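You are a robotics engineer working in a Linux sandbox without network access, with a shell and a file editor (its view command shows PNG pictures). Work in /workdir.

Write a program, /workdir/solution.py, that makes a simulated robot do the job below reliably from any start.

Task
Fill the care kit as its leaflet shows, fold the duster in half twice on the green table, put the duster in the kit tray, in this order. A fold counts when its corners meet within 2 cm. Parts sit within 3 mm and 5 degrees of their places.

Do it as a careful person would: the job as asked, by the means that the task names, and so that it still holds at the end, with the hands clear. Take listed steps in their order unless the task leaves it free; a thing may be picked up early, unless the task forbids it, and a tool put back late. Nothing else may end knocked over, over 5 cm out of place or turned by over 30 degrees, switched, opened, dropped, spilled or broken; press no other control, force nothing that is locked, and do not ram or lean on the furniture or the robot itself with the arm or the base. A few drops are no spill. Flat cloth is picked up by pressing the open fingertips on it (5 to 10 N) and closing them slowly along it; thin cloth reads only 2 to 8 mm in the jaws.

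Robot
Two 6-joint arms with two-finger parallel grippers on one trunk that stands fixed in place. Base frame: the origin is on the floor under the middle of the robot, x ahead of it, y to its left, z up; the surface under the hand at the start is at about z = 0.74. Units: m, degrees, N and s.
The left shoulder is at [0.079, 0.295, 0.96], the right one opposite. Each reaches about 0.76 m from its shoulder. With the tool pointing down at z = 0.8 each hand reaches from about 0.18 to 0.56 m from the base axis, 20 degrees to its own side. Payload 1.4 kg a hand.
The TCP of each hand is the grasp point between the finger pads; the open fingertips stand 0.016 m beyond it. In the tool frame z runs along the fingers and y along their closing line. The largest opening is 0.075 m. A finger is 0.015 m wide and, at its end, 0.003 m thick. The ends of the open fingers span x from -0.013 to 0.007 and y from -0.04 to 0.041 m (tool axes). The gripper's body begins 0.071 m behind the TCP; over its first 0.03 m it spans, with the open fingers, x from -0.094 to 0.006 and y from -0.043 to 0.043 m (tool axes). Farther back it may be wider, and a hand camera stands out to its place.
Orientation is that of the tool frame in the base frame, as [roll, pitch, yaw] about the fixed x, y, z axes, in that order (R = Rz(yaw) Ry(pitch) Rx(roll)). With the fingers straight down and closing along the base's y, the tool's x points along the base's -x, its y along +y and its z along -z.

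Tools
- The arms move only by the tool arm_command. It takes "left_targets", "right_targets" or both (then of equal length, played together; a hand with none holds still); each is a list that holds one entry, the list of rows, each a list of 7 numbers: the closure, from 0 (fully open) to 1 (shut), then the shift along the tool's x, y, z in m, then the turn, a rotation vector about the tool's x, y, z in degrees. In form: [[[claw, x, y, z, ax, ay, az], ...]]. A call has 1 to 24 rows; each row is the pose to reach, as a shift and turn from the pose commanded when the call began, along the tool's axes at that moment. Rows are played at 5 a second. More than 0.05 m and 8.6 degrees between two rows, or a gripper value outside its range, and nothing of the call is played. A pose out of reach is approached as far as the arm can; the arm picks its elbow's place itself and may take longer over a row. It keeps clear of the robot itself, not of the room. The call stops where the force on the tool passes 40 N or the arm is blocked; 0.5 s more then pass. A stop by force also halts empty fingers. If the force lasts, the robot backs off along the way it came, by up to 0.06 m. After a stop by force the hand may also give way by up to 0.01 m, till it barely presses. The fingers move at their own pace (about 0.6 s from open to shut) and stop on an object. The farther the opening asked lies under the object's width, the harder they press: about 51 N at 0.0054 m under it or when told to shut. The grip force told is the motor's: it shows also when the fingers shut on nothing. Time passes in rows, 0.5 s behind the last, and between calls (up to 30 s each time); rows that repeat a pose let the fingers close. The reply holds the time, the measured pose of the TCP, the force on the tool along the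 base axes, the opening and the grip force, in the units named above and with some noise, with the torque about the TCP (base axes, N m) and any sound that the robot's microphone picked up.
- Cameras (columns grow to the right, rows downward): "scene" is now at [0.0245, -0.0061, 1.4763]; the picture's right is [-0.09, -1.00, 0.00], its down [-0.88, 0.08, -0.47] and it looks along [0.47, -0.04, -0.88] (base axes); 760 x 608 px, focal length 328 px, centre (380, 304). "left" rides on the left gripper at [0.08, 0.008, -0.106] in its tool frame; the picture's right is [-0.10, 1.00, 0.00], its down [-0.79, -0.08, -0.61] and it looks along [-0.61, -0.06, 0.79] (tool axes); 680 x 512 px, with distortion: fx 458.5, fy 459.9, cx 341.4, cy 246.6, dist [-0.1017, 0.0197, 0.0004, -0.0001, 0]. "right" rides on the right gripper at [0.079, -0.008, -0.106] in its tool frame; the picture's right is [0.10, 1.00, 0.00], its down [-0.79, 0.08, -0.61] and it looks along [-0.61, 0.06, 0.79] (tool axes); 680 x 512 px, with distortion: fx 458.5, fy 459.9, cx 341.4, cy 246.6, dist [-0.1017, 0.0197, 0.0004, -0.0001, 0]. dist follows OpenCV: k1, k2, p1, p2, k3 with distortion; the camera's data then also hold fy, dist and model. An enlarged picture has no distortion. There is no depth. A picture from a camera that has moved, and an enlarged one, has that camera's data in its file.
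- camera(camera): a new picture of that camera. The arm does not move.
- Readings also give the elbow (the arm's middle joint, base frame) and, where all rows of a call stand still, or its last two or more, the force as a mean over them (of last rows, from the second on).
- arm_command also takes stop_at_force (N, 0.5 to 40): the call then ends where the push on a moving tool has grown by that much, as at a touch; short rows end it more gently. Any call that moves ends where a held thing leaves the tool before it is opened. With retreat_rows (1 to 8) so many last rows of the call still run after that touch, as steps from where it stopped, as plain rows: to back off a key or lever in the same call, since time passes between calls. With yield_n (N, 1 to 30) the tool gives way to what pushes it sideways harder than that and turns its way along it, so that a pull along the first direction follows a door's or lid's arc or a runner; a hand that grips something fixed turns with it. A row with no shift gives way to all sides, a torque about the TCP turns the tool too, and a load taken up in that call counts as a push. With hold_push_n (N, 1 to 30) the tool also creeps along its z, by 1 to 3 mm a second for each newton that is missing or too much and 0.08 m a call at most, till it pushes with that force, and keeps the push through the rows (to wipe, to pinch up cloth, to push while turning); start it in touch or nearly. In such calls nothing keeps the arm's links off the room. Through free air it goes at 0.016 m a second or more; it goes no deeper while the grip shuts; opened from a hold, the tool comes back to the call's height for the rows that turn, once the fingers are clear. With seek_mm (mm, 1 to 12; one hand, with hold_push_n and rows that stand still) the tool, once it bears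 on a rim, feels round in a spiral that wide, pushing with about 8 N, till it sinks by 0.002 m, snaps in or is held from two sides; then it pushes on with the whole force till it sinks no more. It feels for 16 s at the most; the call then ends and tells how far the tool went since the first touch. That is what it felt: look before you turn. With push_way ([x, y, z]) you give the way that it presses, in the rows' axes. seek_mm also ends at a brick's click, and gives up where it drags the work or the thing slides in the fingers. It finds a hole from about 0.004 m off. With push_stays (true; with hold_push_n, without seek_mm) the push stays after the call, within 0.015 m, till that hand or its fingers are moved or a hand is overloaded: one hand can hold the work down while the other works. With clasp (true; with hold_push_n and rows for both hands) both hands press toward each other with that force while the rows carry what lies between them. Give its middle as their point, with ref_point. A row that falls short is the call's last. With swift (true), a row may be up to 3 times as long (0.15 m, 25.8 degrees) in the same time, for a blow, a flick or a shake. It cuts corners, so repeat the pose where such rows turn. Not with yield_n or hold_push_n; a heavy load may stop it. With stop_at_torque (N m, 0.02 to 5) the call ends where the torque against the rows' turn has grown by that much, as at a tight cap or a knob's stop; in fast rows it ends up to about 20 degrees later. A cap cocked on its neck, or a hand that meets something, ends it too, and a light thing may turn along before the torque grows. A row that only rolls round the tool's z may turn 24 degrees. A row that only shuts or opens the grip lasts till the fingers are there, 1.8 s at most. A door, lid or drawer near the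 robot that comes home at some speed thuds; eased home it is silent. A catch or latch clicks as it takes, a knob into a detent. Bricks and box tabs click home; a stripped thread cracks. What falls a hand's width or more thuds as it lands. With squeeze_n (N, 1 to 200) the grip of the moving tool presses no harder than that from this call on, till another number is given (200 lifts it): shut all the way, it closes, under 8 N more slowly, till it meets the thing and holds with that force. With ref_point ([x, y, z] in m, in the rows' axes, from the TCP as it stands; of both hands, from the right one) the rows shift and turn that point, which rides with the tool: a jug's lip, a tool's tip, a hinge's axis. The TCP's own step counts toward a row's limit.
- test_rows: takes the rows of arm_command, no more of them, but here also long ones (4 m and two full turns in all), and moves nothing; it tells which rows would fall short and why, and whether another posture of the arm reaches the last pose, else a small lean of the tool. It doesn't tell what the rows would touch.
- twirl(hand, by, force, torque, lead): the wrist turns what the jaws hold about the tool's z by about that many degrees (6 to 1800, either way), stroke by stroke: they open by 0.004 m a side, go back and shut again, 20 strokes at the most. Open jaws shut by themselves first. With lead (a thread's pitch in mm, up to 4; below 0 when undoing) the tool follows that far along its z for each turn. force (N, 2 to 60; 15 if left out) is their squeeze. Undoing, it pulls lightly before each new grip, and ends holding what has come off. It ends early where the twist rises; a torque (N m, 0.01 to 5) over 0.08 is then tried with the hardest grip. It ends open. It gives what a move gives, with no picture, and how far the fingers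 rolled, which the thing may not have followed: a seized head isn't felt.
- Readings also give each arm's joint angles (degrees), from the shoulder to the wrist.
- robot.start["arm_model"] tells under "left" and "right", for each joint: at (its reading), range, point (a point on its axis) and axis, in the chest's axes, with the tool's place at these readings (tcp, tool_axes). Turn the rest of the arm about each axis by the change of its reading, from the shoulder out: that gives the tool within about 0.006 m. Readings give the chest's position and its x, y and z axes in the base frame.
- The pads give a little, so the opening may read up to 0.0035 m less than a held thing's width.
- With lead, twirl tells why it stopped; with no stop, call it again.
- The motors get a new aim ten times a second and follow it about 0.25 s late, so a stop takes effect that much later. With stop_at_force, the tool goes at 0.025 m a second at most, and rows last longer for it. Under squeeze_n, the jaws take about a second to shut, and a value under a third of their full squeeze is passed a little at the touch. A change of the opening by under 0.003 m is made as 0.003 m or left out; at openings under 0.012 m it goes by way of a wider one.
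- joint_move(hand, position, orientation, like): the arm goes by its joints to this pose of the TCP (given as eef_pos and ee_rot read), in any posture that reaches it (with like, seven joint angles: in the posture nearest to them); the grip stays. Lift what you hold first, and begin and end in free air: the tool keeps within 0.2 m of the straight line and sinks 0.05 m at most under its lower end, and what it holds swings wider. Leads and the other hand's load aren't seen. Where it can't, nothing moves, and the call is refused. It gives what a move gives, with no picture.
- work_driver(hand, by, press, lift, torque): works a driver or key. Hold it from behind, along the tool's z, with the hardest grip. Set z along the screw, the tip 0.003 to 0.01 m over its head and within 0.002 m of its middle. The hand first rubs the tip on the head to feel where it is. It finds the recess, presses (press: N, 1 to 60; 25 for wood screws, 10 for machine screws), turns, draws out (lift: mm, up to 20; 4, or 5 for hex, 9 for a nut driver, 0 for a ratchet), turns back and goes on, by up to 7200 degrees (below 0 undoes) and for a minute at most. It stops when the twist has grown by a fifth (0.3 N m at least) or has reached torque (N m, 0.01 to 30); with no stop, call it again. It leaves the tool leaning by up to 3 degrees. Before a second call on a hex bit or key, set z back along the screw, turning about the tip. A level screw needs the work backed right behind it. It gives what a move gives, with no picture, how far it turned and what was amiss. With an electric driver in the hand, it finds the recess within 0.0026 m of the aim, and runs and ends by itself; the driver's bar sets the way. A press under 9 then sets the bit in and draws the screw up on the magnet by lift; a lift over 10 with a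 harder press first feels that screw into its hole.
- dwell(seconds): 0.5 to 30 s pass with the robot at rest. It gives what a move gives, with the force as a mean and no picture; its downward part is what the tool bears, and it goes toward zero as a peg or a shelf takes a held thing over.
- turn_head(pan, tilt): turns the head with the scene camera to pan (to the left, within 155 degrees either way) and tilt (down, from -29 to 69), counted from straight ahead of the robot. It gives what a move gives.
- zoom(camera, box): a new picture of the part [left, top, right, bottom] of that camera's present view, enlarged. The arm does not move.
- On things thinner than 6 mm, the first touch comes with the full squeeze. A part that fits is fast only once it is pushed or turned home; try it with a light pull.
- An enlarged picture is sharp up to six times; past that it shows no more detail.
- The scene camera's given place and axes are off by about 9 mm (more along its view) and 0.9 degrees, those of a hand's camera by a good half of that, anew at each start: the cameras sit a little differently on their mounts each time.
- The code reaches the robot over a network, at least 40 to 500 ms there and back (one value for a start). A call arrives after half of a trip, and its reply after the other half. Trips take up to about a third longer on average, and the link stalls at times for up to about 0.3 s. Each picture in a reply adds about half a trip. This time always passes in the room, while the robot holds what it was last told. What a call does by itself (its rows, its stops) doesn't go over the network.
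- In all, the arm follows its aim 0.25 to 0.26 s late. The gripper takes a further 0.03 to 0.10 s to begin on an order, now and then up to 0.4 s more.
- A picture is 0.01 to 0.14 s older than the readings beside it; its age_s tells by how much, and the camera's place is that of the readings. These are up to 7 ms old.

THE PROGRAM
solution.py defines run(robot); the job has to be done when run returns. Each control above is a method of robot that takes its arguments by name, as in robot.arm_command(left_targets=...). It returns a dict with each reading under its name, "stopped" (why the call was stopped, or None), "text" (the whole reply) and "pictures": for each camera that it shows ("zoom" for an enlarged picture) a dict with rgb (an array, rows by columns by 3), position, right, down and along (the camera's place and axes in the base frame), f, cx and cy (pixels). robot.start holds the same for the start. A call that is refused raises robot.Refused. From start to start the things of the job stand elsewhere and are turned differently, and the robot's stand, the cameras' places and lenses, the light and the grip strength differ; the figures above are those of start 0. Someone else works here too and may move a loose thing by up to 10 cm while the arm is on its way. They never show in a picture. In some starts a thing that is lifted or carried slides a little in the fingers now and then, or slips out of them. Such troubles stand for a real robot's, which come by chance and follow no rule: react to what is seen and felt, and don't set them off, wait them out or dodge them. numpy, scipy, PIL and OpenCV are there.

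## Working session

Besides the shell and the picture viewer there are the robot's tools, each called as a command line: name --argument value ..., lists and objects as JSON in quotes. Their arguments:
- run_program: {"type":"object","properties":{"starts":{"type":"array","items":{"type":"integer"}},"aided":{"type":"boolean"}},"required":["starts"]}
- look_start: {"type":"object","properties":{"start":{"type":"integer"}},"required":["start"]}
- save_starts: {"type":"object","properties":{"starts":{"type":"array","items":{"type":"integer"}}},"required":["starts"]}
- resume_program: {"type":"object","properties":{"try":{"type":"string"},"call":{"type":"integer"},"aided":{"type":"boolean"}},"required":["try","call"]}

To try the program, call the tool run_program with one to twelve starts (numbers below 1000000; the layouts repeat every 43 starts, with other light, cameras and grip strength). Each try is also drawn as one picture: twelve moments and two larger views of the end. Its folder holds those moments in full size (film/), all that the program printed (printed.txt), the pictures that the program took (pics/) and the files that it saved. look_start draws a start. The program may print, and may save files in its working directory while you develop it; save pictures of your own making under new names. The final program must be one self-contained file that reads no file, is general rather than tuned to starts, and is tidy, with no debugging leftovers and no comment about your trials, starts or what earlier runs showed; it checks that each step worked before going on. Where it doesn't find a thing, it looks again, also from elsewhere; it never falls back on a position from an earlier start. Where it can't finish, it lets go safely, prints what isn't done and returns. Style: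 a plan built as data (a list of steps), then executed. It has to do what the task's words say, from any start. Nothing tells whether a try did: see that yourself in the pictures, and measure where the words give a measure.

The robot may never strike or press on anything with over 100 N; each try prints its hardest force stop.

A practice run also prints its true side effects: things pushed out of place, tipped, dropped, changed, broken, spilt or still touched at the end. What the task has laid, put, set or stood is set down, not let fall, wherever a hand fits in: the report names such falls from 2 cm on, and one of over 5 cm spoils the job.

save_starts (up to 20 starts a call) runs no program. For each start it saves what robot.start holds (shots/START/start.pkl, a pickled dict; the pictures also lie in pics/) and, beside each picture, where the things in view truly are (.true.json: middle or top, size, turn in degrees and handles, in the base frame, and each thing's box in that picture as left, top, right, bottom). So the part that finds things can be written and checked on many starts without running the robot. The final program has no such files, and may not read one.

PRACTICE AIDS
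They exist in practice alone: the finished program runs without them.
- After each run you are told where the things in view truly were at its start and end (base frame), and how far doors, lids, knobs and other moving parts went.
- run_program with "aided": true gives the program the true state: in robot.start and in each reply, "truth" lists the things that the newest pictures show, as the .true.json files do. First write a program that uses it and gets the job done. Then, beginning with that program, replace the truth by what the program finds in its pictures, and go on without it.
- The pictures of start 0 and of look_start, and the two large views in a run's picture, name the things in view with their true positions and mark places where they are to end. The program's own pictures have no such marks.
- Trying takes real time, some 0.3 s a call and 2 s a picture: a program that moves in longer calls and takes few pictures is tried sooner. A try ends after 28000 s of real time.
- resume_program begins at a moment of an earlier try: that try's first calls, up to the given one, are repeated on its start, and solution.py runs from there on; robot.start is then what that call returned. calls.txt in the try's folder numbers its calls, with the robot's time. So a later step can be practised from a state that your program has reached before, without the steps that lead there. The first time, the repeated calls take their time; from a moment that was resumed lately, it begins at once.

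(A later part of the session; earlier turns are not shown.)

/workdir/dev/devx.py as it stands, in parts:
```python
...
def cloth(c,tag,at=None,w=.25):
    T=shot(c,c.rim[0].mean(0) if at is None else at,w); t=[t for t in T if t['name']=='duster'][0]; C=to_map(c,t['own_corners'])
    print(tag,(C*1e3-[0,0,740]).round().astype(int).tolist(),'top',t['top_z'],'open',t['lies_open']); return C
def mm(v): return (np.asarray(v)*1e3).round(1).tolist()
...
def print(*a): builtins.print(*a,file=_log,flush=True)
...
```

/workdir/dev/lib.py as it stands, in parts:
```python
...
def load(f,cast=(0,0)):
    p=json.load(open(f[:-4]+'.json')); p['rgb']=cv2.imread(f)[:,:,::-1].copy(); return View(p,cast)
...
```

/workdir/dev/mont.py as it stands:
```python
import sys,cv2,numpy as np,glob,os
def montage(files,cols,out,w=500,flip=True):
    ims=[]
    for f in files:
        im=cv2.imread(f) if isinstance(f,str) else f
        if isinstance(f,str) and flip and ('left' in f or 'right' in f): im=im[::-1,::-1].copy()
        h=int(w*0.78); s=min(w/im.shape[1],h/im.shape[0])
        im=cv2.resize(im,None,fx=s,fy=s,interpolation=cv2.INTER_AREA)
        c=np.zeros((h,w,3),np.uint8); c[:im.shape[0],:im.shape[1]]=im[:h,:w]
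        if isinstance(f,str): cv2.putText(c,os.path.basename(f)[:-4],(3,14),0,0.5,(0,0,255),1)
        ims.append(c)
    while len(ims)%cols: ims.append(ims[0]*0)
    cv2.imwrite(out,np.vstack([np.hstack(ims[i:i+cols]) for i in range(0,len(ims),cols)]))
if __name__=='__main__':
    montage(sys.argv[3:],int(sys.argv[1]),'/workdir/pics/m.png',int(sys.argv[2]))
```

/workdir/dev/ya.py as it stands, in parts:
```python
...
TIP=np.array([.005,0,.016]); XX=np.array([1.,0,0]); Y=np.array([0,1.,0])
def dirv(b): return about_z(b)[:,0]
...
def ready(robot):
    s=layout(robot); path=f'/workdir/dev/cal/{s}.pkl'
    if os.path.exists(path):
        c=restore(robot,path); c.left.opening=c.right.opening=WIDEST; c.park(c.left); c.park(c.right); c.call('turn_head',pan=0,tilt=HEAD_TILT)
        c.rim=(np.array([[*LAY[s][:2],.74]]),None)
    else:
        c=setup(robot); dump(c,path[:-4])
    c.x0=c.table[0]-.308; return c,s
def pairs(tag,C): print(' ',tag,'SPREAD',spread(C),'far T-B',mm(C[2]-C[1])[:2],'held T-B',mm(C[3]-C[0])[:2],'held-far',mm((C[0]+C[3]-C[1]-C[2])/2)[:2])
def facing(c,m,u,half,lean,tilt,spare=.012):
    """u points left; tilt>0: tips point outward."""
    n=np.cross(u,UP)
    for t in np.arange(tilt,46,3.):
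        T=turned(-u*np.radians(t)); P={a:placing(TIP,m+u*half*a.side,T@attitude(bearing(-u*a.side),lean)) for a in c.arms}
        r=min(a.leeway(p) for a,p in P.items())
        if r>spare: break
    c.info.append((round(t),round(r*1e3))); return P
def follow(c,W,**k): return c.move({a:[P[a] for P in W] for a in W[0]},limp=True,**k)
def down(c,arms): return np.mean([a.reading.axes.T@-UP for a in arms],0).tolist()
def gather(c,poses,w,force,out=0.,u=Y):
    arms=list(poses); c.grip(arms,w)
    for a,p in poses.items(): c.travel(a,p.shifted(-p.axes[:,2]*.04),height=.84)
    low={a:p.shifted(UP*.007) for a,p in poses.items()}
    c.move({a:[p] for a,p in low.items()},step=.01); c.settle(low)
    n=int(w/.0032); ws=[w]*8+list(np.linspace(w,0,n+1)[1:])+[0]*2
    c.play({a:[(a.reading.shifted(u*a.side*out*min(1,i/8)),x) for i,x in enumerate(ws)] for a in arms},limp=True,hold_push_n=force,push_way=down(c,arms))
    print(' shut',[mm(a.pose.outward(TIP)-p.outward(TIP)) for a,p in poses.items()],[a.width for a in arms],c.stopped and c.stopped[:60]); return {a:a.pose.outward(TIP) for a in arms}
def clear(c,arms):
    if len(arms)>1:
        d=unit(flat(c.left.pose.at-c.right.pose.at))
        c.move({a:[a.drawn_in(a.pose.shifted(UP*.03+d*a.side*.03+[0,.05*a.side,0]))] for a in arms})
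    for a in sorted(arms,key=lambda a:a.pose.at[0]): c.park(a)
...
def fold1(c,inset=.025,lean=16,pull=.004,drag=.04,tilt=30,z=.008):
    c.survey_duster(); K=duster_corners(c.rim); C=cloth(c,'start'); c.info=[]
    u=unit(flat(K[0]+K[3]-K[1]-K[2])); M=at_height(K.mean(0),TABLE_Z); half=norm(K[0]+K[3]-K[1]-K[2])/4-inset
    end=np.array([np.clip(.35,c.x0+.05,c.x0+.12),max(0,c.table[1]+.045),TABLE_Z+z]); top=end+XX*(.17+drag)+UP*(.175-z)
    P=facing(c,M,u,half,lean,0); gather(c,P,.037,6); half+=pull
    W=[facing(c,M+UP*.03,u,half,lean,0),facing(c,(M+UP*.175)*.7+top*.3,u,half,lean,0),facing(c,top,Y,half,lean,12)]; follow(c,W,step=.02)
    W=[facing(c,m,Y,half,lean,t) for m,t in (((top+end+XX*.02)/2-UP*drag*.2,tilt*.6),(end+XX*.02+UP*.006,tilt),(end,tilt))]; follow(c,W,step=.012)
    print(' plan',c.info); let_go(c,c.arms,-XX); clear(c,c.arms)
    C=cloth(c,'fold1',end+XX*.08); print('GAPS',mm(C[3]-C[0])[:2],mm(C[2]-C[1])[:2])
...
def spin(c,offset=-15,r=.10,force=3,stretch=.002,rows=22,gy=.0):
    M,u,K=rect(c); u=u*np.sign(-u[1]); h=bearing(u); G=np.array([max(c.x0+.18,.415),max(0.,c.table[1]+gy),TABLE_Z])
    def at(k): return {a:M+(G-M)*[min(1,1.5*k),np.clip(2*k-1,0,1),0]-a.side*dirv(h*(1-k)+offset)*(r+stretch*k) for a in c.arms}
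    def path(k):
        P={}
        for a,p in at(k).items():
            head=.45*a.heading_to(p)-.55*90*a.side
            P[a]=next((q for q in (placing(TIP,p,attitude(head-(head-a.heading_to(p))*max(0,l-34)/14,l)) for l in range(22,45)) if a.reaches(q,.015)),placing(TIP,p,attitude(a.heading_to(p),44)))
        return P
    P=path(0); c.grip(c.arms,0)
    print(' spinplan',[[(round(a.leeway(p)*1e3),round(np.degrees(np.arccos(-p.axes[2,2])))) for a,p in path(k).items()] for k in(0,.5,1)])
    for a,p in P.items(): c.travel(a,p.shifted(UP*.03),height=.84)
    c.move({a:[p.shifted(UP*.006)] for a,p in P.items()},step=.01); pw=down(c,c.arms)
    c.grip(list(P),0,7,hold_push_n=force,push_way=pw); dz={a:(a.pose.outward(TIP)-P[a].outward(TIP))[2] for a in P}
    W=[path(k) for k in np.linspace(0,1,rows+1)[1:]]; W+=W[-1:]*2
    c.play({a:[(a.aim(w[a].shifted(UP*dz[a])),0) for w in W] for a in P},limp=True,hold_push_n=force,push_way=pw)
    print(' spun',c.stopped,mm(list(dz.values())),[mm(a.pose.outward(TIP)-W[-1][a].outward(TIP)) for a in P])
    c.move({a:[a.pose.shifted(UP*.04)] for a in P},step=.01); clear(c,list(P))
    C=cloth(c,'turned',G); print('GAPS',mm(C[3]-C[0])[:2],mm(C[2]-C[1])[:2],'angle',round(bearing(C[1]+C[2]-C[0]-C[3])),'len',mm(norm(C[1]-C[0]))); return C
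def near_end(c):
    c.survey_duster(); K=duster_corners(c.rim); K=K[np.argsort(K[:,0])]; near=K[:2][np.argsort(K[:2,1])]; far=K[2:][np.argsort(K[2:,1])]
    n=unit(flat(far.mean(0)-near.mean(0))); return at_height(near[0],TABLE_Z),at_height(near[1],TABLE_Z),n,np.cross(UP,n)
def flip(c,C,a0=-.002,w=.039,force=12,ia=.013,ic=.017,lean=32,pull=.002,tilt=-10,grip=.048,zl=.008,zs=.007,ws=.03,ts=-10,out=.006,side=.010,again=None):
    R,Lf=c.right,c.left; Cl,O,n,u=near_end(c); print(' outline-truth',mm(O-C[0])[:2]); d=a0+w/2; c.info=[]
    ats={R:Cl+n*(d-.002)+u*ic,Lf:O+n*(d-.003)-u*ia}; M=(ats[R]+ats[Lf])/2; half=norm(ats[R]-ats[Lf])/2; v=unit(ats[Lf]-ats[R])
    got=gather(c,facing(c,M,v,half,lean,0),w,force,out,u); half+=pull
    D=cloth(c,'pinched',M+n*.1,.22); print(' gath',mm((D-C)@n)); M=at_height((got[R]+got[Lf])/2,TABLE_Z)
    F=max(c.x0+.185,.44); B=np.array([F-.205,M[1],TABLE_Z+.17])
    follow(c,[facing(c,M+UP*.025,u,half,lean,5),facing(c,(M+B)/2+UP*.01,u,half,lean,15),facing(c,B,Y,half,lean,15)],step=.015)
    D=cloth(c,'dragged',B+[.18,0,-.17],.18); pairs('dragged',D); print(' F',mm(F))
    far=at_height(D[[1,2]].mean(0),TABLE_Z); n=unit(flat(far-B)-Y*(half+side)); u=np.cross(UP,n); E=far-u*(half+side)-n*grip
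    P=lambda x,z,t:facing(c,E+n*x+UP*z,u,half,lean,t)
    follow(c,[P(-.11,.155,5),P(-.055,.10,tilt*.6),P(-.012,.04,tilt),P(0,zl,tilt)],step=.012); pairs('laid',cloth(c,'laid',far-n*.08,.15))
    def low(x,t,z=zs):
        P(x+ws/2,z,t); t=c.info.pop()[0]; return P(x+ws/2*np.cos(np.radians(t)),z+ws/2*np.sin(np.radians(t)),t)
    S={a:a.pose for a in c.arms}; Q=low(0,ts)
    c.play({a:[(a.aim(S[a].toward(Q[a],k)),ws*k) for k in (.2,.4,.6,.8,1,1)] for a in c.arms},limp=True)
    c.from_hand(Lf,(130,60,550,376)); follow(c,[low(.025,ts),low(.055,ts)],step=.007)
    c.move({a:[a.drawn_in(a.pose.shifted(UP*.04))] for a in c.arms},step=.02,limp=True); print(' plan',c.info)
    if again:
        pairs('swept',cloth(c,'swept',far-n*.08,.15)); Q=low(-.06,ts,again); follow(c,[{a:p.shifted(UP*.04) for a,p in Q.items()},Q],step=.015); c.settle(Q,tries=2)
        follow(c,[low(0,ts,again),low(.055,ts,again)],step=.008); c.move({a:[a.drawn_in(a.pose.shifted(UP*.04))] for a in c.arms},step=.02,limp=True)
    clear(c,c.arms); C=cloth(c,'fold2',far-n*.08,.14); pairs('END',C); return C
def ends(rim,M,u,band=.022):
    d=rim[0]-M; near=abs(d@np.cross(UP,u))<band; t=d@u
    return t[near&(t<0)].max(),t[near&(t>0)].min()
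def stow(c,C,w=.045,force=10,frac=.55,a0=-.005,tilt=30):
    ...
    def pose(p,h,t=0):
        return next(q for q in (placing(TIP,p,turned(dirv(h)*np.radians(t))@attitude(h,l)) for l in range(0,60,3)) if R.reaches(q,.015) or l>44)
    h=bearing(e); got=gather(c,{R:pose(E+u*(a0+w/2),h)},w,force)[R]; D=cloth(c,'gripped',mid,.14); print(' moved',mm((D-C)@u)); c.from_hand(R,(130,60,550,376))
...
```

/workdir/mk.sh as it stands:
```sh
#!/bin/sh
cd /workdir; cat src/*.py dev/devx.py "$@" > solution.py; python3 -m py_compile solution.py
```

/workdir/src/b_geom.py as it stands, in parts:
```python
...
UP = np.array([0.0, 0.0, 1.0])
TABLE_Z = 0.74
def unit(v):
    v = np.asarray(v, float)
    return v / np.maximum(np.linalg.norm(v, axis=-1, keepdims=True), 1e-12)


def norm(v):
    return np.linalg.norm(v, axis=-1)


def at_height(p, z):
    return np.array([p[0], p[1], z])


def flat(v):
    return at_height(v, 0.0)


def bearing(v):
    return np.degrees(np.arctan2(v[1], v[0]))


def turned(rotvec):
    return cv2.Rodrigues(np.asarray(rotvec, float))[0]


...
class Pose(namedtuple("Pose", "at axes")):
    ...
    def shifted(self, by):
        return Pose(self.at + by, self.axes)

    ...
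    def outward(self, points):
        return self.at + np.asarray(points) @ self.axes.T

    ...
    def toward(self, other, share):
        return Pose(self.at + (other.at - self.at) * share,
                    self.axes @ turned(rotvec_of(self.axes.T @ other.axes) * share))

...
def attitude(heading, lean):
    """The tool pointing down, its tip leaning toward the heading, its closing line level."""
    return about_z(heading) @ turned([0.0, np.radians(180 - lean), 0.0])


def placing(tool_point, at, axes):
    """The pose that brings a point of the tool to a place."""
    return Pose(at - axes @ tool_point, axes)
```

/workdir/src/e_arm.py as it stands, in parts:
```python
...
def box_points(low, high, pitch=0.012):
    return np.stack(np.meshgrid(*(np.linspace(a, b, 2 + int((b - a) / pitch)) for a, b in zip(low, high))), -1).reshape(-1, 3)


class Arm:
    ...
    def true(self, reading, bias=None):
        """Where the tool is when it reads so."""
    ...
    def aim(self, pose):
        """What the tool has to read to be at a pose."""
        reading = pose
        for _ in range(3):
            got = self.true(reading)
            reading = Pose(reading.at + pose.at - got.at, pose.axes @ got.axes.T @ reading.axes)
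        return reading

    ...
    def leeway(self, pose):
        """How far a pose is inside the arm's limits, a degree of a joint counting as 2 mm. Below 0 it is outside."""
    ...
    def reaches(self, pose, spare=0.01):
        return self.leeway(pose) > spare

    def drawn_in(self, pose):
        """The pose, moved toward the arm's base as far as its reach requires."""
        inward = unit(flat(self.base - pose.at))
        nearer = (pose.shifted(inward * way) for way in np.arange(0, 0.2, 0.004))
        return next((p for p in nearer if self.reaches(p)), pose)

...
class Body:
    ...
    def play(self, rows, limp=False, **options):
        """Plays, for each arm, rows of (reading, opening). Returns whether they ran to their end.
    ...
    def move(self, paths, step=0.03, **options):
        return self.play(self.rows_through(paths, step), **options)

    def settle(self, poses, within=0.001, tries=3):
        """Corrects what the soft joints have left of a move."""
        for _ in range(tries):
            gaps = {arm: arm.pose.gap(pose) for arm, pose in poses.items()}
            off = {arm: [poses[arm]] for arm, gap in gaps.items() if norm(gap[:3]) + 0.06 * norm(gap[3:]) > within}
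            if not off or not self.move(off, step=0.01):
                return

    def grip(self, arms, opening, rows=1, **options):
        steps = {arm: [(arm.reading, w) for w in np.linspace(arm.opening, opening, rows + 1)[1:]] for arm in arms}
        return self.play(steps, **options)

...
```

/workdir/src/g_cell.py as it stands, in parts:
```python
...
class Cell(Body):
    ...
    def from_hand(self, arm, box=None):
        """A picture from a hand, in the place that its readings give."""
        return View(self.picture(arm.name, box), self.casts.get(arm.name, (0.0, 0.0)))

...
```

```bash
cd /workdir && grep -A0 "passed its limit" runs/037_start22/replies.txt | cut -c1-400; grep -B28 "passed its limit" runs/037_start22/replies.txt | grep "force\|pos\|elbow"; cat > /tmp/l.py <<'E'
import json,glob,numpy as np,pickle
R=[]
for s in range(43):
    T={}
    for f in glob.glob(f'/workdir/shots/{s}/pics/*.true.json'):
        d=json.load(open(f)); d=d if isinstance(d,list) else d.get('things',d)
        for t in d: T[(t['name'],round((t.get('centre') or t.get('top'))[0],3))]=t
    tab=[t for t in T.values() if t['name']=='green table'][0]['top']; P=np.array([t['centre'] for t in T.values() if t['name'] in('polish tin','oil bottle','buffing brush','filler stick')])
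    cy=max(0,tab[1]); near=P[P[:,0]<tab[0]-.308+.30]
    R.append((tab[0],tab[1],s,len(P),round(P[:,1].min()-max(0,tab[1]+.045),3),round(near[:,1].min()-cy,3) if len(near) else 9))
for r in sorted(R): print(r)
E
python3 /tmp/l.py
```

```text
stopped in row 10 (left hand): the force on the tool passed its limit at 42 N (the readings are from after the stop); the commanded pose is now the measured one
chest position: [0.0001, 0.0001, 0.9601]
left_eef_pos: [0.2727, 0.0858, 0.7624]
left_ft_force: [-2.4, 2.3, 9.2]
left_grasp_force: 0.1
left_elbow: [0.139, 0.24, 1.212]
right_eef_pos: [0.2832, -0.0248, 0.7561]
right_ft_force: [-2.2, -0.1, 2.3]
right_grasp_force: 0.1
right_elbow: [0.1612, -0.2029, 1.195]
chest position: [0.0, 0.0001, 0.9601]
stopped in row 10 (left hand): the force on the tool passed its limit at 42 N (the readings are from after the stop); the commanded pose is now the measured one
(0.485, 0.03, 16, 5, np.float64(0.145), np.float64(0.255))
(0.485, 0.03, 22, 5, np.float64(0.153), np.float64(0.274))
(0.535, -0.07, 7, 5, np.float64(0.182), np.float64(0.182))
(0.535, -0.07, 19, 5, np.float64(0.13), np.float64(0.219))
(0.535, -0.07, 26, 5, np.float64(0.204), np.float64(0.204))
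(0.535, -0.07, 40, 5, np.float64(0.185), np.float64(0.185))
(0.535, -0.02, 0, 5, np.float64(0.202), np.float64(0.264))
(0.535, -0.02, 8, 5, np.float64(0.223), np.float64(0.248))
(0.535, -0.02, 20, 5, np.float64(0.133), np.float64(0.246))
(0.535, -0.02, 28, 5, np.float64(0.226), np.float64(0.251))
(0.535, 0.03, 30, 5, np.float64(0.195), np.float64(0.24))
(0.535, 0.08, 2, 5, np.float64(0.177), np.float64(0.266))
(0.535, 0.08, 4, 5, np.float64(0.205), np.float64(0.25))
(0.535, 0.08, 21, 5, np.float64(0.257), np.float64(0.332))
(0.585, -0.12, 11, 5, np.float64(0.128), np.float64(0.136))
(0.585, -0.12, 27, 5, np.float64(0.148), np.float64(0.148))
(0.585, -0.07, 1, 5, np.float64(0.22), np.float64(0.22))
(0.585, -0.07, 12, 5, np.float64(0.19), np.float64(0.238))
(0.585, -0.07, 23, 5, np.float64(0.195), np.float64(0.195))
(0.585, -0.07, 31, 5, np.float64(0.148), np.float64(0.174))
(0.585, -0.02, 3, 5, np.float64(0.215), np.float64(0.24))
(0.585, -0.02, 5, 5, np.float64(0.068), np.float64(0.237))
(0.585, -0.02, 18, 5, np.float64(0.209), np.float64(0.234))
(0.585, -0.02, 24, 5, np.float64(0.212), np.float64(0.237))
(0.585, -0.02, 25, 5, np.float64(0.203), np.float64(0.228))
(0.585, 0.03, 6, 5, np.float64(0.191), np.float64(0.236))
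(0.585, 0.03, 10, 5, np.float64(0.233), np.float64(0.278))
(0.585, 0.03, 15, 5, np.float64(0.121), np.float64(0.232))
(0.585, 0.03, 34, 5, np.float64(0.215), np.float64(0.294))
(0.585, 0.03, 36, 5, np.float64(0.2), np.float64(0.245))
(0.585, 0.03, 37, 5, np.float64(0.225), np.float64(0.27))
(0.585, 0.03, 38, 5, np.float64(0.098), np.float64(0.274))
(0.585, 0.03, 41, 5, np.float64(0.213), np.float64(0.258))
(0.585, 0.08, 9, 5, np.float64(0.226), np.float64(0.271))
(0.585, 0.08, 13, 5, np.float64(0.112), np.float64(0.313))
(0.585, 0.08, 39, 5, np.float64(0.194), np.float64(0.239))
(0.635, -0.07, 33, 5, np.float64(0.205), np.float64(0.205))
(0.635, -0.02, 29, 5, np.float64(0.211), np.float64(0.236))
(0.635, -0.02, 35, 5, np.float64(0.192), np.float64(0.217))
(0.635, 0.03, 14, 5, np.float64(0.229), np.float64(0.288))
(0.635, 0.03, 17, 5, np.float64(0.152), np.float64(0.314))
(0.635, 0.03, 32, 5, np.float64(0.218), np.float64(0.267))
(0.635, 0.08, 42, 5, np.float64(0.22), np.float64(0.265))
```

```bash
cd /workdir && ls runs/037_start11/pics/*zoom.png | tail -8 | tr '\n' ' '; python3 dev/mont.py 5 360 $(ls runs/037_start11/pics/*zoom.png | tail -7 | head -5) $(ls runs/037_start33/pics/*zoom.png | tail -8 | head -6)  $(ls runs/037_start22/pics/*zoom.png | tail -7 | head -2)
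```

```text
runs/037_start11/pics/112_zoom.png runs/037_start11/pics/115_zoom.png runs/037_start11/pics/117_zoom.png runs/037_start11/pics/119_zoom.png runs/037_start11/pics/127_zoom.png runs/037_start11/pics/129_zoom.png runs/037_start11/pics/136_zoom.png runs/037_start11/pics/137_zoom.png 
```

View /workdir/pics/m.png

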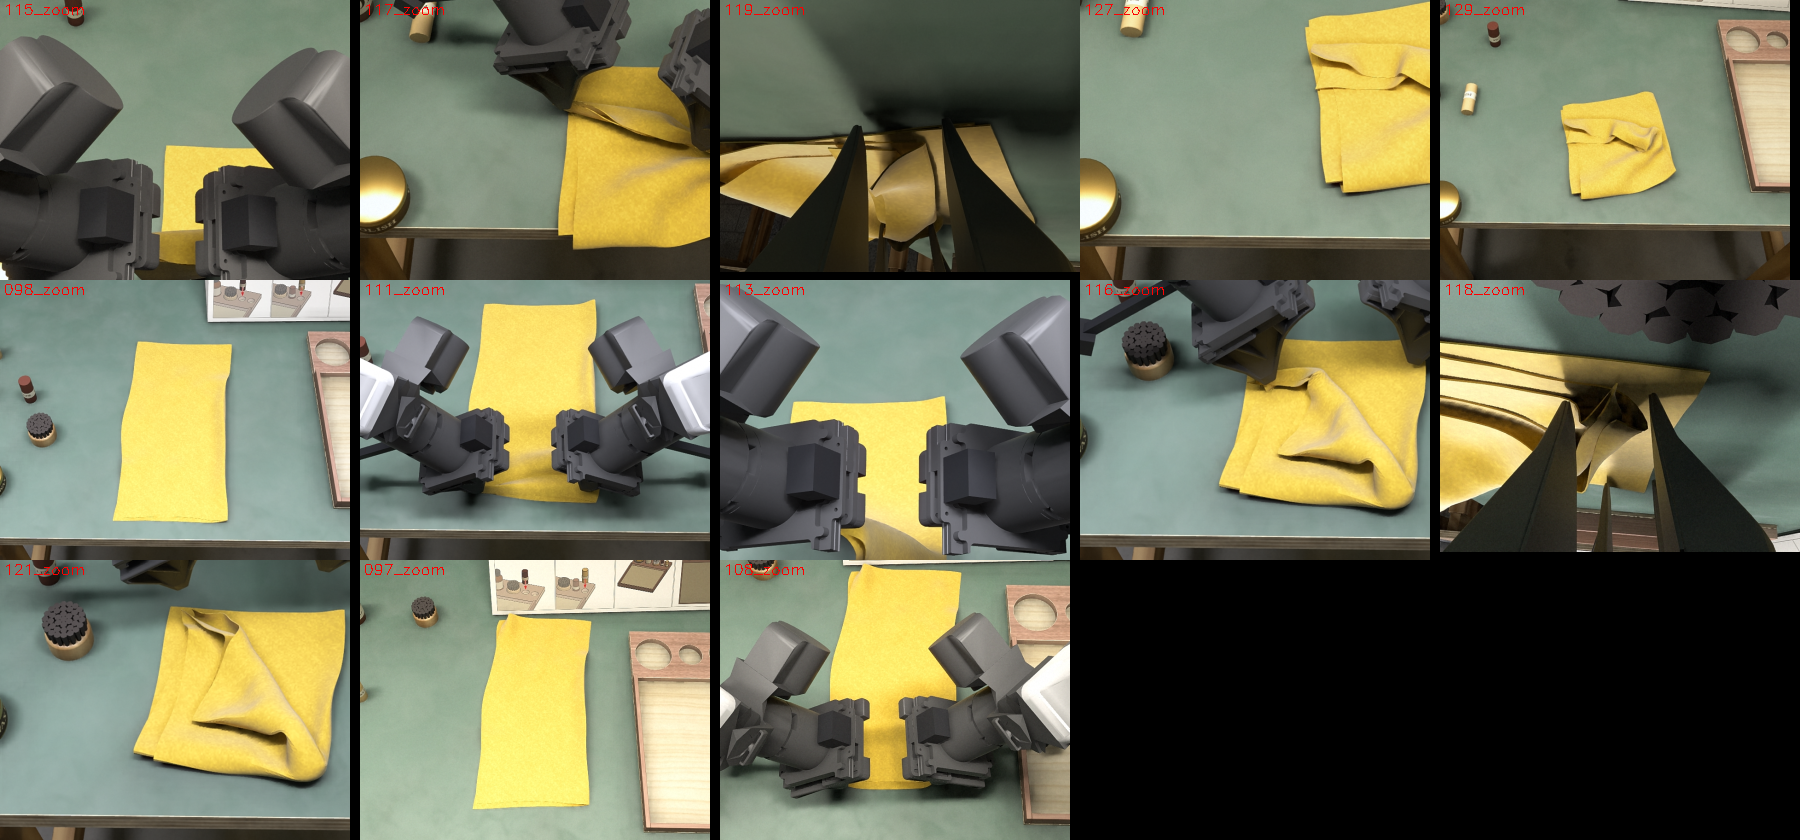

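```bash
cd /workdir && python3 - <<'E'
s=open('dev/ya.py').read()
a=s.index('def facing('); b=s.index('def follow(')
s=s[:a]+'''CAM=box_points((.068,-.028,-.137),(.108,.028,-.097),.02); BODY=box_points((-.094,-.066,-.101),(.006,.066,-.071),.02); WR=box_points((-.075,-.035,-.2),(-.01,.035,-.1),.03)
def room(a,p):
    pts=p.outward(np.vstack([CAM,BODY,WR])); return min(a.leeway(p),np.maximum(pts[:,0]-.165,pts[:,2]-.84).min()+.002,pts[:,2].min()-.735)
def facing(c,m,u,half,lean,tilt,spare=.012):
    """u points left; tilt>0: tips point outward."""
    best=None
    for t in sorted(np.arange(tilt-48,tilt+49,3.),key=lambda t:abs(t-tilt)):
        if abs(t)>45: continue
        T=turned(-u*np.radians(t)); P={a:placing(TIP,m+u*half*a.side,T@attitude(bearing(-u*a.side),lean)) for a in c.arms}
        r=min(room(a,p) for a,p in P.items())
        if best is None or r>best[0]: best=r,t,P
        if r>spare: break
    c.info.append((round(best[1]),round(best[0]*1e3))); return best[2]
def level(c,m,u,half,lean):
    P={}
    for a in c.arms:
        opts=[(l,t,placing(TIP,m+u*half*a.side,attitude(bearing(-u*a.side)+t*a.side,l))) for _,l,t in sorted((l-lean+1.3*abs(t),l,t) for l in range(lean,35,3) for t in range(-20,36,5))]
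        l,t,P[a]=next((o for o in opts if room(a,o[2])>.012),None) or max(opts,key=lambda o:room(a,o[2])); c.info.append(('L',l,t))
    return P
'''+s[b:]
s=s.replace("P=facing(c,M,u,half,lean,0); gather(c,P,.037,6); half+=pull\n    W=[facing(c,M+UP*.03,u,half,lean,0),","P=level(c,M,u,half,lean); gather(c,P,.037,6); half+=pull; assert min(a.width for a in c.arms)>.001\n    W=[{a:p.shifted(UP*.03) for a,p in P.items()},")
s=s.replace("max(c.x0+.18,.415)","np.clip(.415,c.x0+.18,c.x0+.205)").replace("np.clip(.35,c.x0+.05,c.x0+.12)","np.clip(.35,c.x0+.05,c.x0+.13)")
a=s.index('def flip('); b=s.index('def ends(')
s=s[:a]+'''def flip(c,C,a0=-.002,w=.039,force=12,ia=.013,ic=.022,lean=28,pull=.003,tilt=-25,grip=.048,zl=.008,zs=.005,ws=.03,ts=35,out=.004,side=.010,direct=False):
    R,Lf=c.right,c.left; Cl,O,n,u=near_end(c); print(' outline-truth',mm(O-C[0])[:2]); d=a0+w/2; c.info=[]
    ats={R:Cl+n*(d-.002)+u*ic,Lf:O+n*(d-.003)-u*ia}; M=(ats[R]+ats[Lf])/2; half=norm(ats[R]-ats[Lf])/2; v=unit(ats[Lf]-ats[R])
    got=gather(c,level(c,M,v,half,lean),w,force,out,u); half+=pull; c.from_hand(R,(200,90,480,300))
    D=cloth(c,'pinched',M+n*.1,.22); print(' gath',mm((D-C)@n)); M=at_height((got[R]+got[Lf])/2,TABLE_Z); assert min(a.width for a in c.arms)>.001
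    F=max(c.x0+.195,.43); B=np.array([F-.205,M[1],TABLE_Z+.17])
    follow(c,[facing(c,M+UP*.025,u,half,lean,5),facing(c,(M+B)/2+UP*.01,u,half,lean,15),facing(c,B,Y,half,lean,15)],step=.015)
    D=cloth(c,'dragged',B+[.18,0,-.17],.18); pairs('dragged',D)
    far=at_height(D[[1,2]].mean(0),TABLE_Z); n=unit(flat(far-B)-Y*(half+side)); u=np.cross(UP,n); E=far-u*(half+side)-n*grip; mid=E-n*.03; print(' F',mm(F),mm(far[:2]),'dir',round(bearing(n)))
    P=lambda x,z,t:facing(c,E+n*x+UP*z,u,half,lean,t)
    follow(c,[P(-.11,.155,5),P(-.055,.10,tilt*.7),P(-.012,.04,tilt),P(0,zl,tilt)],step=.012); D=cloth(c,'laid',mid,.14); pairs('laid',D); print(' far moved',mm(D[[1,2]].mean(0)-far)[:2])
    def low(x,t,z=zs):
        P(x+ws/2,z,t); t=c.info.pop()[0]; return P(x+ws/2*np.cos(np.radians(t)),z+ws/2*np.sin(np.radians(t)),t)
    S={a:a.pose for a in c.arms}
    if direct:
        Q=low(0,ts); c.play({a:[(a.aim(S[a].toward(Q[a],k)),ws*k) for k in (.2,.4,.6,.8,1,1)] for a in c.arms},limp=True)
    else:
        c.play({a:[(a.aim(p.shifted(n*.016*k+UP*.012*k)),.032*k) for k in (.2,.4,.6,.8,1)] for a,p in S.items()},limp=True)
        follow(c,[P(.02,.05,tilt*.5)],step=.01); c.grip(c.arms,ws); pairs('open',cloth(c,'open',mid,.14))
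        Q=low(-.038,ts); follow(c,[{a:p.shifted(UP*.035) for a,p in Q.items()},Q],step=.015); c.settle(Q,tries=2)
    c.from_hand(Lf,(130,60,550,376)); follow(c,[low(.012,ts),low(.045,ts)],step=.007)
    c.move({a:[a.drawn_in(a.pose.shifted(UP*.04))] for a in c.arms},step=.02,limp=True); print(' plan',c.info)
    clear(c,c.arms); C=cloth(c,'fold2',mid,.14); pairs('END',C); print(' far moved',mm(C[[1,2]].mean(0)-far)[:2]); return C
'''+s[b:]
s=s.replace("return next(q for q in (placing(TIP,p,turned(dirv(h)*np.radians(t))@attitude(h,l)) for l in range(0,60,3)) if R.reaches(q,.015) or l>44)","Q=[placing(TIP,p,turned(dirv(h)*np.radians(t))@attitude(h,l)) for l in range(0,45,3)]; return next((q for q in Q if R.reaches(q,.015)),Q[-1])")
open('dev/ya.py','w').write(s)
E
cat > dev/y1.py <<'E'
def experiment(robot):
    c,s=ready(robot); fold1(c); C=spin(c)
    J,K={0:(dict(),dict()),10:(dict(),dict(w=.055)),14:(dict(),dict(w=.038)),9:(dict(direct=True,ts=-15,zs=.006),dict(force=7)),29:(dict(direct=True,ts=-15,zs=.006),dict(frac=.65)),22:(dict(),dict(w=.065))}[s]; print('VAR',J,K)
    C=flip(c,C,**J); stow(c,C,**K)
E
./mk.sh dev/ya.py dev/y1.py
```

```text
(no output)
```

run_program --starts '[0,10,14,9,29,22]' --aided true

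```text
start 0: the program ran to its end; ended at 174 s after 87 calls; force stops 0; side effects: none; picture: runs/038_start0/film.png
truly, at the start (base frame, m): polish tin middle [0.356, 0.335, 0.755], turned 120.0 degrees; oil bottle middle [0.445, 0.283, 0.779], turned 68.0 degrees; buffing brush middle [0.637, 0.288, 0.759], turned 42.0 degrees; filler stick middle [0.701, 0.227, 0.765], turned -64.0 degrees; filler stick middle [0.264, 0.264, 0.765], turned -78.0 degrees; duster middle [0.423, 0.032, 0.74], its own corners [[0.253, 0.196, 0.741], [0.262, -0.128, 0.741], [0.585, -0.125, 0.741], [0.576, 0.198, 0.741]], 100% lying open; green table top [0.535, -0.02, 0.74], turned -90.0 degrees; kit tray top [0.389, -0.286, 0.745], turned -90.0 degrees; kit tray middle [0.43, -0.286, 0.753], turned -90.0 degrees
truly, at the end (base frame, m): polish tin middle [0.356, 0.335, 0.755], turned 120.0 degrees; oil bottle middle [0.445, 0.283, 0.779], turned 68.0 degrees; buffing brush middle [0.637, 0.288, 0.759], turned 42.0 degrees; filler stick middle [0.701, 0.227, 0.765], turned -64.0 degrees; filler stick middle [0.264, 0.264, 0.765], turned -78.0 degrees; duster middle [0.37, -0.262, 0.756], its own corners [[0.361, -0.242, 0.747], [0.325, -0.128, 0.741], [0.32, -0.134, 0.748], [0.407, -0.238, 0.754]], 31% lying open; green table top [0.535, -0.02, 0.74], turned -90.0 degrees; kit tray top [0.389, -0.286, 0.745], turned -90.0 degrees

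start 10: the program ran to its end; ended at 235 s after 132 calls; force stops 0; side effects: none; picture: runs/038_start10/film.png
truly, at the start (base frame, m): polish tin middle [0.428, 0.342, 0.755], turned -80.0 degrees; oil bottle middle [0.648, 0.422, 0.779], turned -50.0 degrees; buffing brush middle [0.514, 0.308, 0.759], turned -131.0 degrees; filler stick middle [0.561, 0.388, 0.765], turned 73.0 degrees; filler stick middle [0.338, 0.396, 0.765], turned 82.0 degrees; duster middle [0.489, 0.084, 0.74], its own corners [[0.312, 0.242, 0.741], [0.333, -0.081, 0.741], [0.655, -0.067, 0.741], [0.635, 0.256, 0.741]], 100% lying open; green table top [0.585, 0.03, 0.74], turned -90.0 degrees; kit tray top [0.439, -0.236, 0.745], turned -90.0 degrees; kit tray middle [0.48, -0.236, 0.753], turned -90.0 degrees
truly, at the end (base frame, m): polish tin middle [0.428, 0.342, 0.755], turned -80.0 degrees; oil bottle middle [0.648, 0.422, 0.779], turned -50.0 degrees; buffing brush middle [0.514, 0.308, 0.759], turned -131.0 degrees; filler stick middle [0.561, 0.388, 0.765], turned 73.0 degrees; filler stick middle [0.338, 0.396, 0.765], turned 82.0 degrees; duster middle [0.427, -0.249, 0.752], its own corners [[0.505, -0.185, 0.759], [0.494, -0.169, 0.746], [0.498, -0.167, 0.747], [0.497, -0.178, 0.754]], 24% lying open; green table top [0.585, 0.03, 0.74], turned -90.0 degrees; kit tray top [0.439, -0.236, 0.745], turned -90.0 degrees

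start 14: the program ran to its end; ended at 178 s after 86 calls; force stops 0; side effects: none; picture: runs/038_start14/film.png
truly, at the start (base frame, m): polish tin middle [0.423, 0.418, 0.755], turned 28.0 degrees; oil bottle middle [0.679, 0.383, 0.779], turned -144.0 degrees; buffing brush middle [0.544, 0.39, 0.759], turned 39.0 degrees; filler stick middle [0.738, 0.304, 0.765], turned 170.0 degrees; filler stick middle [0.523, 0.318, 0.765], turned 159.0 degrees; duster middle [0.537, 0.109, 0.74], its own corners [[0.358, 0.264, 0.741], [0.383, -0.058, 0.741], [0.705, -0.04, 0.741], [0.68, 0.282, 0.741]], 100% lying open; green table top [0.635, 0.03, 0.74], turned -90.0 degrees; kit tray top [0.489, -0.236, 0.745], turned -90.0 degrees; kit tray middle [0.53, -0.236, 0.753], turned -90.0 degrees
truly, at the end (base frame, m): polish tin middle [0.423, 0.418, 0.755], turned 28.0 degrees; oil bottle middle [0.679, 0.383, 0.779], turned -144.0 degrees; buffing brush middle [0.544, 0.39, 0.759], turned 39.0 degrees; filler stick middle [0.738, 0.304, 0.765], turned 170.0 degrees; filler stick middle [0.523, 0.318, 0.765], turned 159.0 degrees; duster middle [0.484, -0.185, 0.756], its own corners [[0.599, -0.189, 0.746], [0.407, -0.054, 0.741], [0.408, -0.054, 0.741], [0.576, -0.169, 0.752]], 35% lying open; green table top [0.635, 0.03, 0.74], turned -90.0 degrees; kit tray top [0.489, -0.236, 0.745], turned -90.0 degrees

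start 9: the program ran to its end; ended at 192 s after 82 calls; force stops 0; side effects: none; picture: runs/038_start9/film.png
truly, at the start (base frame, m): polish tin middle [0.685, 0.394, 0.755], turned -11.0 degrees; oil bottle middle [0.376, 0.381, 0.779], turned -39.0 degrees; buffing brush middle [0.436, 0.351, 0.759], turned -90.0 degrees; filler stick middle [0.611, 0.43, 0.765], turned 170.0 degrees; filler stick middle [0.433, 0.45, 0.765], turned 130.0 degrees; duster middle [0.51, 0.149, 0.74], its own corners [[0.331, 0.304, 0.741], [0.356, -0.019, 0.741], [0.679, 0.001, 0.741], [0.653, 0.323, 0.741]], 100% lying open; green table top [0.585, 0.08, 0.74], turned -90.0 degrees; kit tray top [0.439, -0.186, 0.745], turned -90.0 degrees; kit tray middle [0.48, -0.186, 0.753], turned -90.0 degrees
truly, at the end (base frame, m): polish tin middle [0.685, 0.394, 0.755], turned -11.0 degrees; oil bottle middle [0.376, 0.381, 0.779], turned -39.0 degrees; buffing brush middle [0.436, 0.351, 0.759], turned -90.0 degrees; filler stick middle [0.611, 0.43, 0.765], turned 170.0 degrees; filler stick middle [0.433, 0.45, 0.765], turned 130.0 degrees; duster middle [0.436, -0.128, 0.755], its own corners [[0.518, -0.174, 0.755], [0.379, 0.022, 0.741], [0.381, 0.024, 0.741], [0.55, -0.178, 0.763]], 38% lying open; green table top [0.585, 0.08, 0.74], turned -90.0 degrees; kit tray top [0.439, -0.186, 0.745], turned -90.0 degrees

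start 29: the program ran to its end; ended at 244 s after 124 calls; force stops 0; side effects: none; picture: runs/038_start29/film.png
truly, at the start (base frame, m): polish tin middle [0.556, 0.252, 0.755], turned -106.0 degrees; oil bottle middle [0.402, 0.236, 0.779], turned -160.0 degrees; buffing brush middle [0.468, 0.302, 0.759], turned -52.0 degrees; filler stick middle [0.468, 0.389, 0.765], turned -61.0 degrees; filler stick middle [0.609, 0.331, 0.765], turned 7.0 degrees; duster middle [0.549, 0.019, 0.74], its own corners [[0.373, 0.178, 0.741], [0.391, -0.145, 0.741], [0.714, -0.133, 0.741], [0.696, 0.189, 0.741]], 100% lying open; green table top [0.635, -0.02, 0.74], turned -90.0 degrees; kit tray top [0.489, -0.286, 0.745], turned -90.0 degrees; kit tray middle [0.53, -0.286, 0.753], turned -90.0 degrees
truly, at the end (base frame, m): polish tin middle [0.556, 0.252, 0.755], turned -106.0 degrees; oil bottle middle [0.402, 0.236, 0.779], turned -160.0 degrees; buffing brush middle [0.468, 0.302, 0.759], turned -52.0 degrees; filler stick middle [0.468, 0.389, 0.765], turned -61.0 degrees; filler stick middle [0.609, 0.331, 0.765], turned 7.0 degrees; duster middle [0.482, -0.289, 0.754], its own corners [[0.517, -0.214, 0.747], [0.554, -0.245, 0.746], [0.574, -0.247, 0.746], [0.525, -0.217, 0.754]], 23% lying open; green table top [0.635, -0.02, 0.74], turned -90.0 degrees; kit tray top [0.489, -0.286, 0.745], turned -90.0 degrees

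start 22: the program ran to its end; ended at 183 s after 84 calls; force stops 0; side effects: none; picture: runs/038_start22/film.png
truly, at the start (base frame, m): polish tin middle [0.339, 0.359, 0.755], turned -154.0 degrees; oil bottle middle [0.567, 0.349, 0.779], turned 108.0 degrees; buffing brush middle [0.57, 0.228, 0.759], turned -84.0 degrees; filler stick middle [0.458, 0.405, 0.765], turned 178.0 degrees; filler stick middle [0.417, 0.304, 0.765], turned 162.0 degrees; duster middle [0.378, 0.077, 0.74], its own corners [[0.201, 0.235, 0.741], [0.221, -0.088, 0.741], [0.544, -0.074, 0.741], [0.524, 0.248, 0.741]], 100% lying open; green table top [0.485, 0.03, 0.74], turned -90.0 degrees; kit tray top [0.339, -0.236, 0.745], turned -90.0 degrees; kit tray middle [0.38, -0.236, 0.753], turned -90.0 degrees; care kit leaflet middle [0.682, -0.091, 0.873], turned -87.0 degrees
truly, at the end (base frame, m): polish tin middle [0.339, 0.359, 0.755], turned -154.0 degrees; oil bottle middle [0.567, 0.349, 0.779], turned 108.0 degrees; buffing brush middle [0.57, 0.228, 0.759], turned -84.0 degrees; filler stick middle [0.458, 0.405, 0.765], turned 178.0 degrees; filler stick middle [0.417, 0.304, 0.765], turned 162.0 degrees; duster middle [0.336, -0.21, 0.756], its own corners [[0.449, -0.239, 0.751], [0.257, -0.08, 0.741], [0.259, -0.068, 0.753], [0.449, -0.222, 0.746]], 35% lying open; green table top [0.485, 0.03, 0.74], turned -90.0 degrees; kit tray top [0.339, -0.236, 0.745], turned -90.0 degrees
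```

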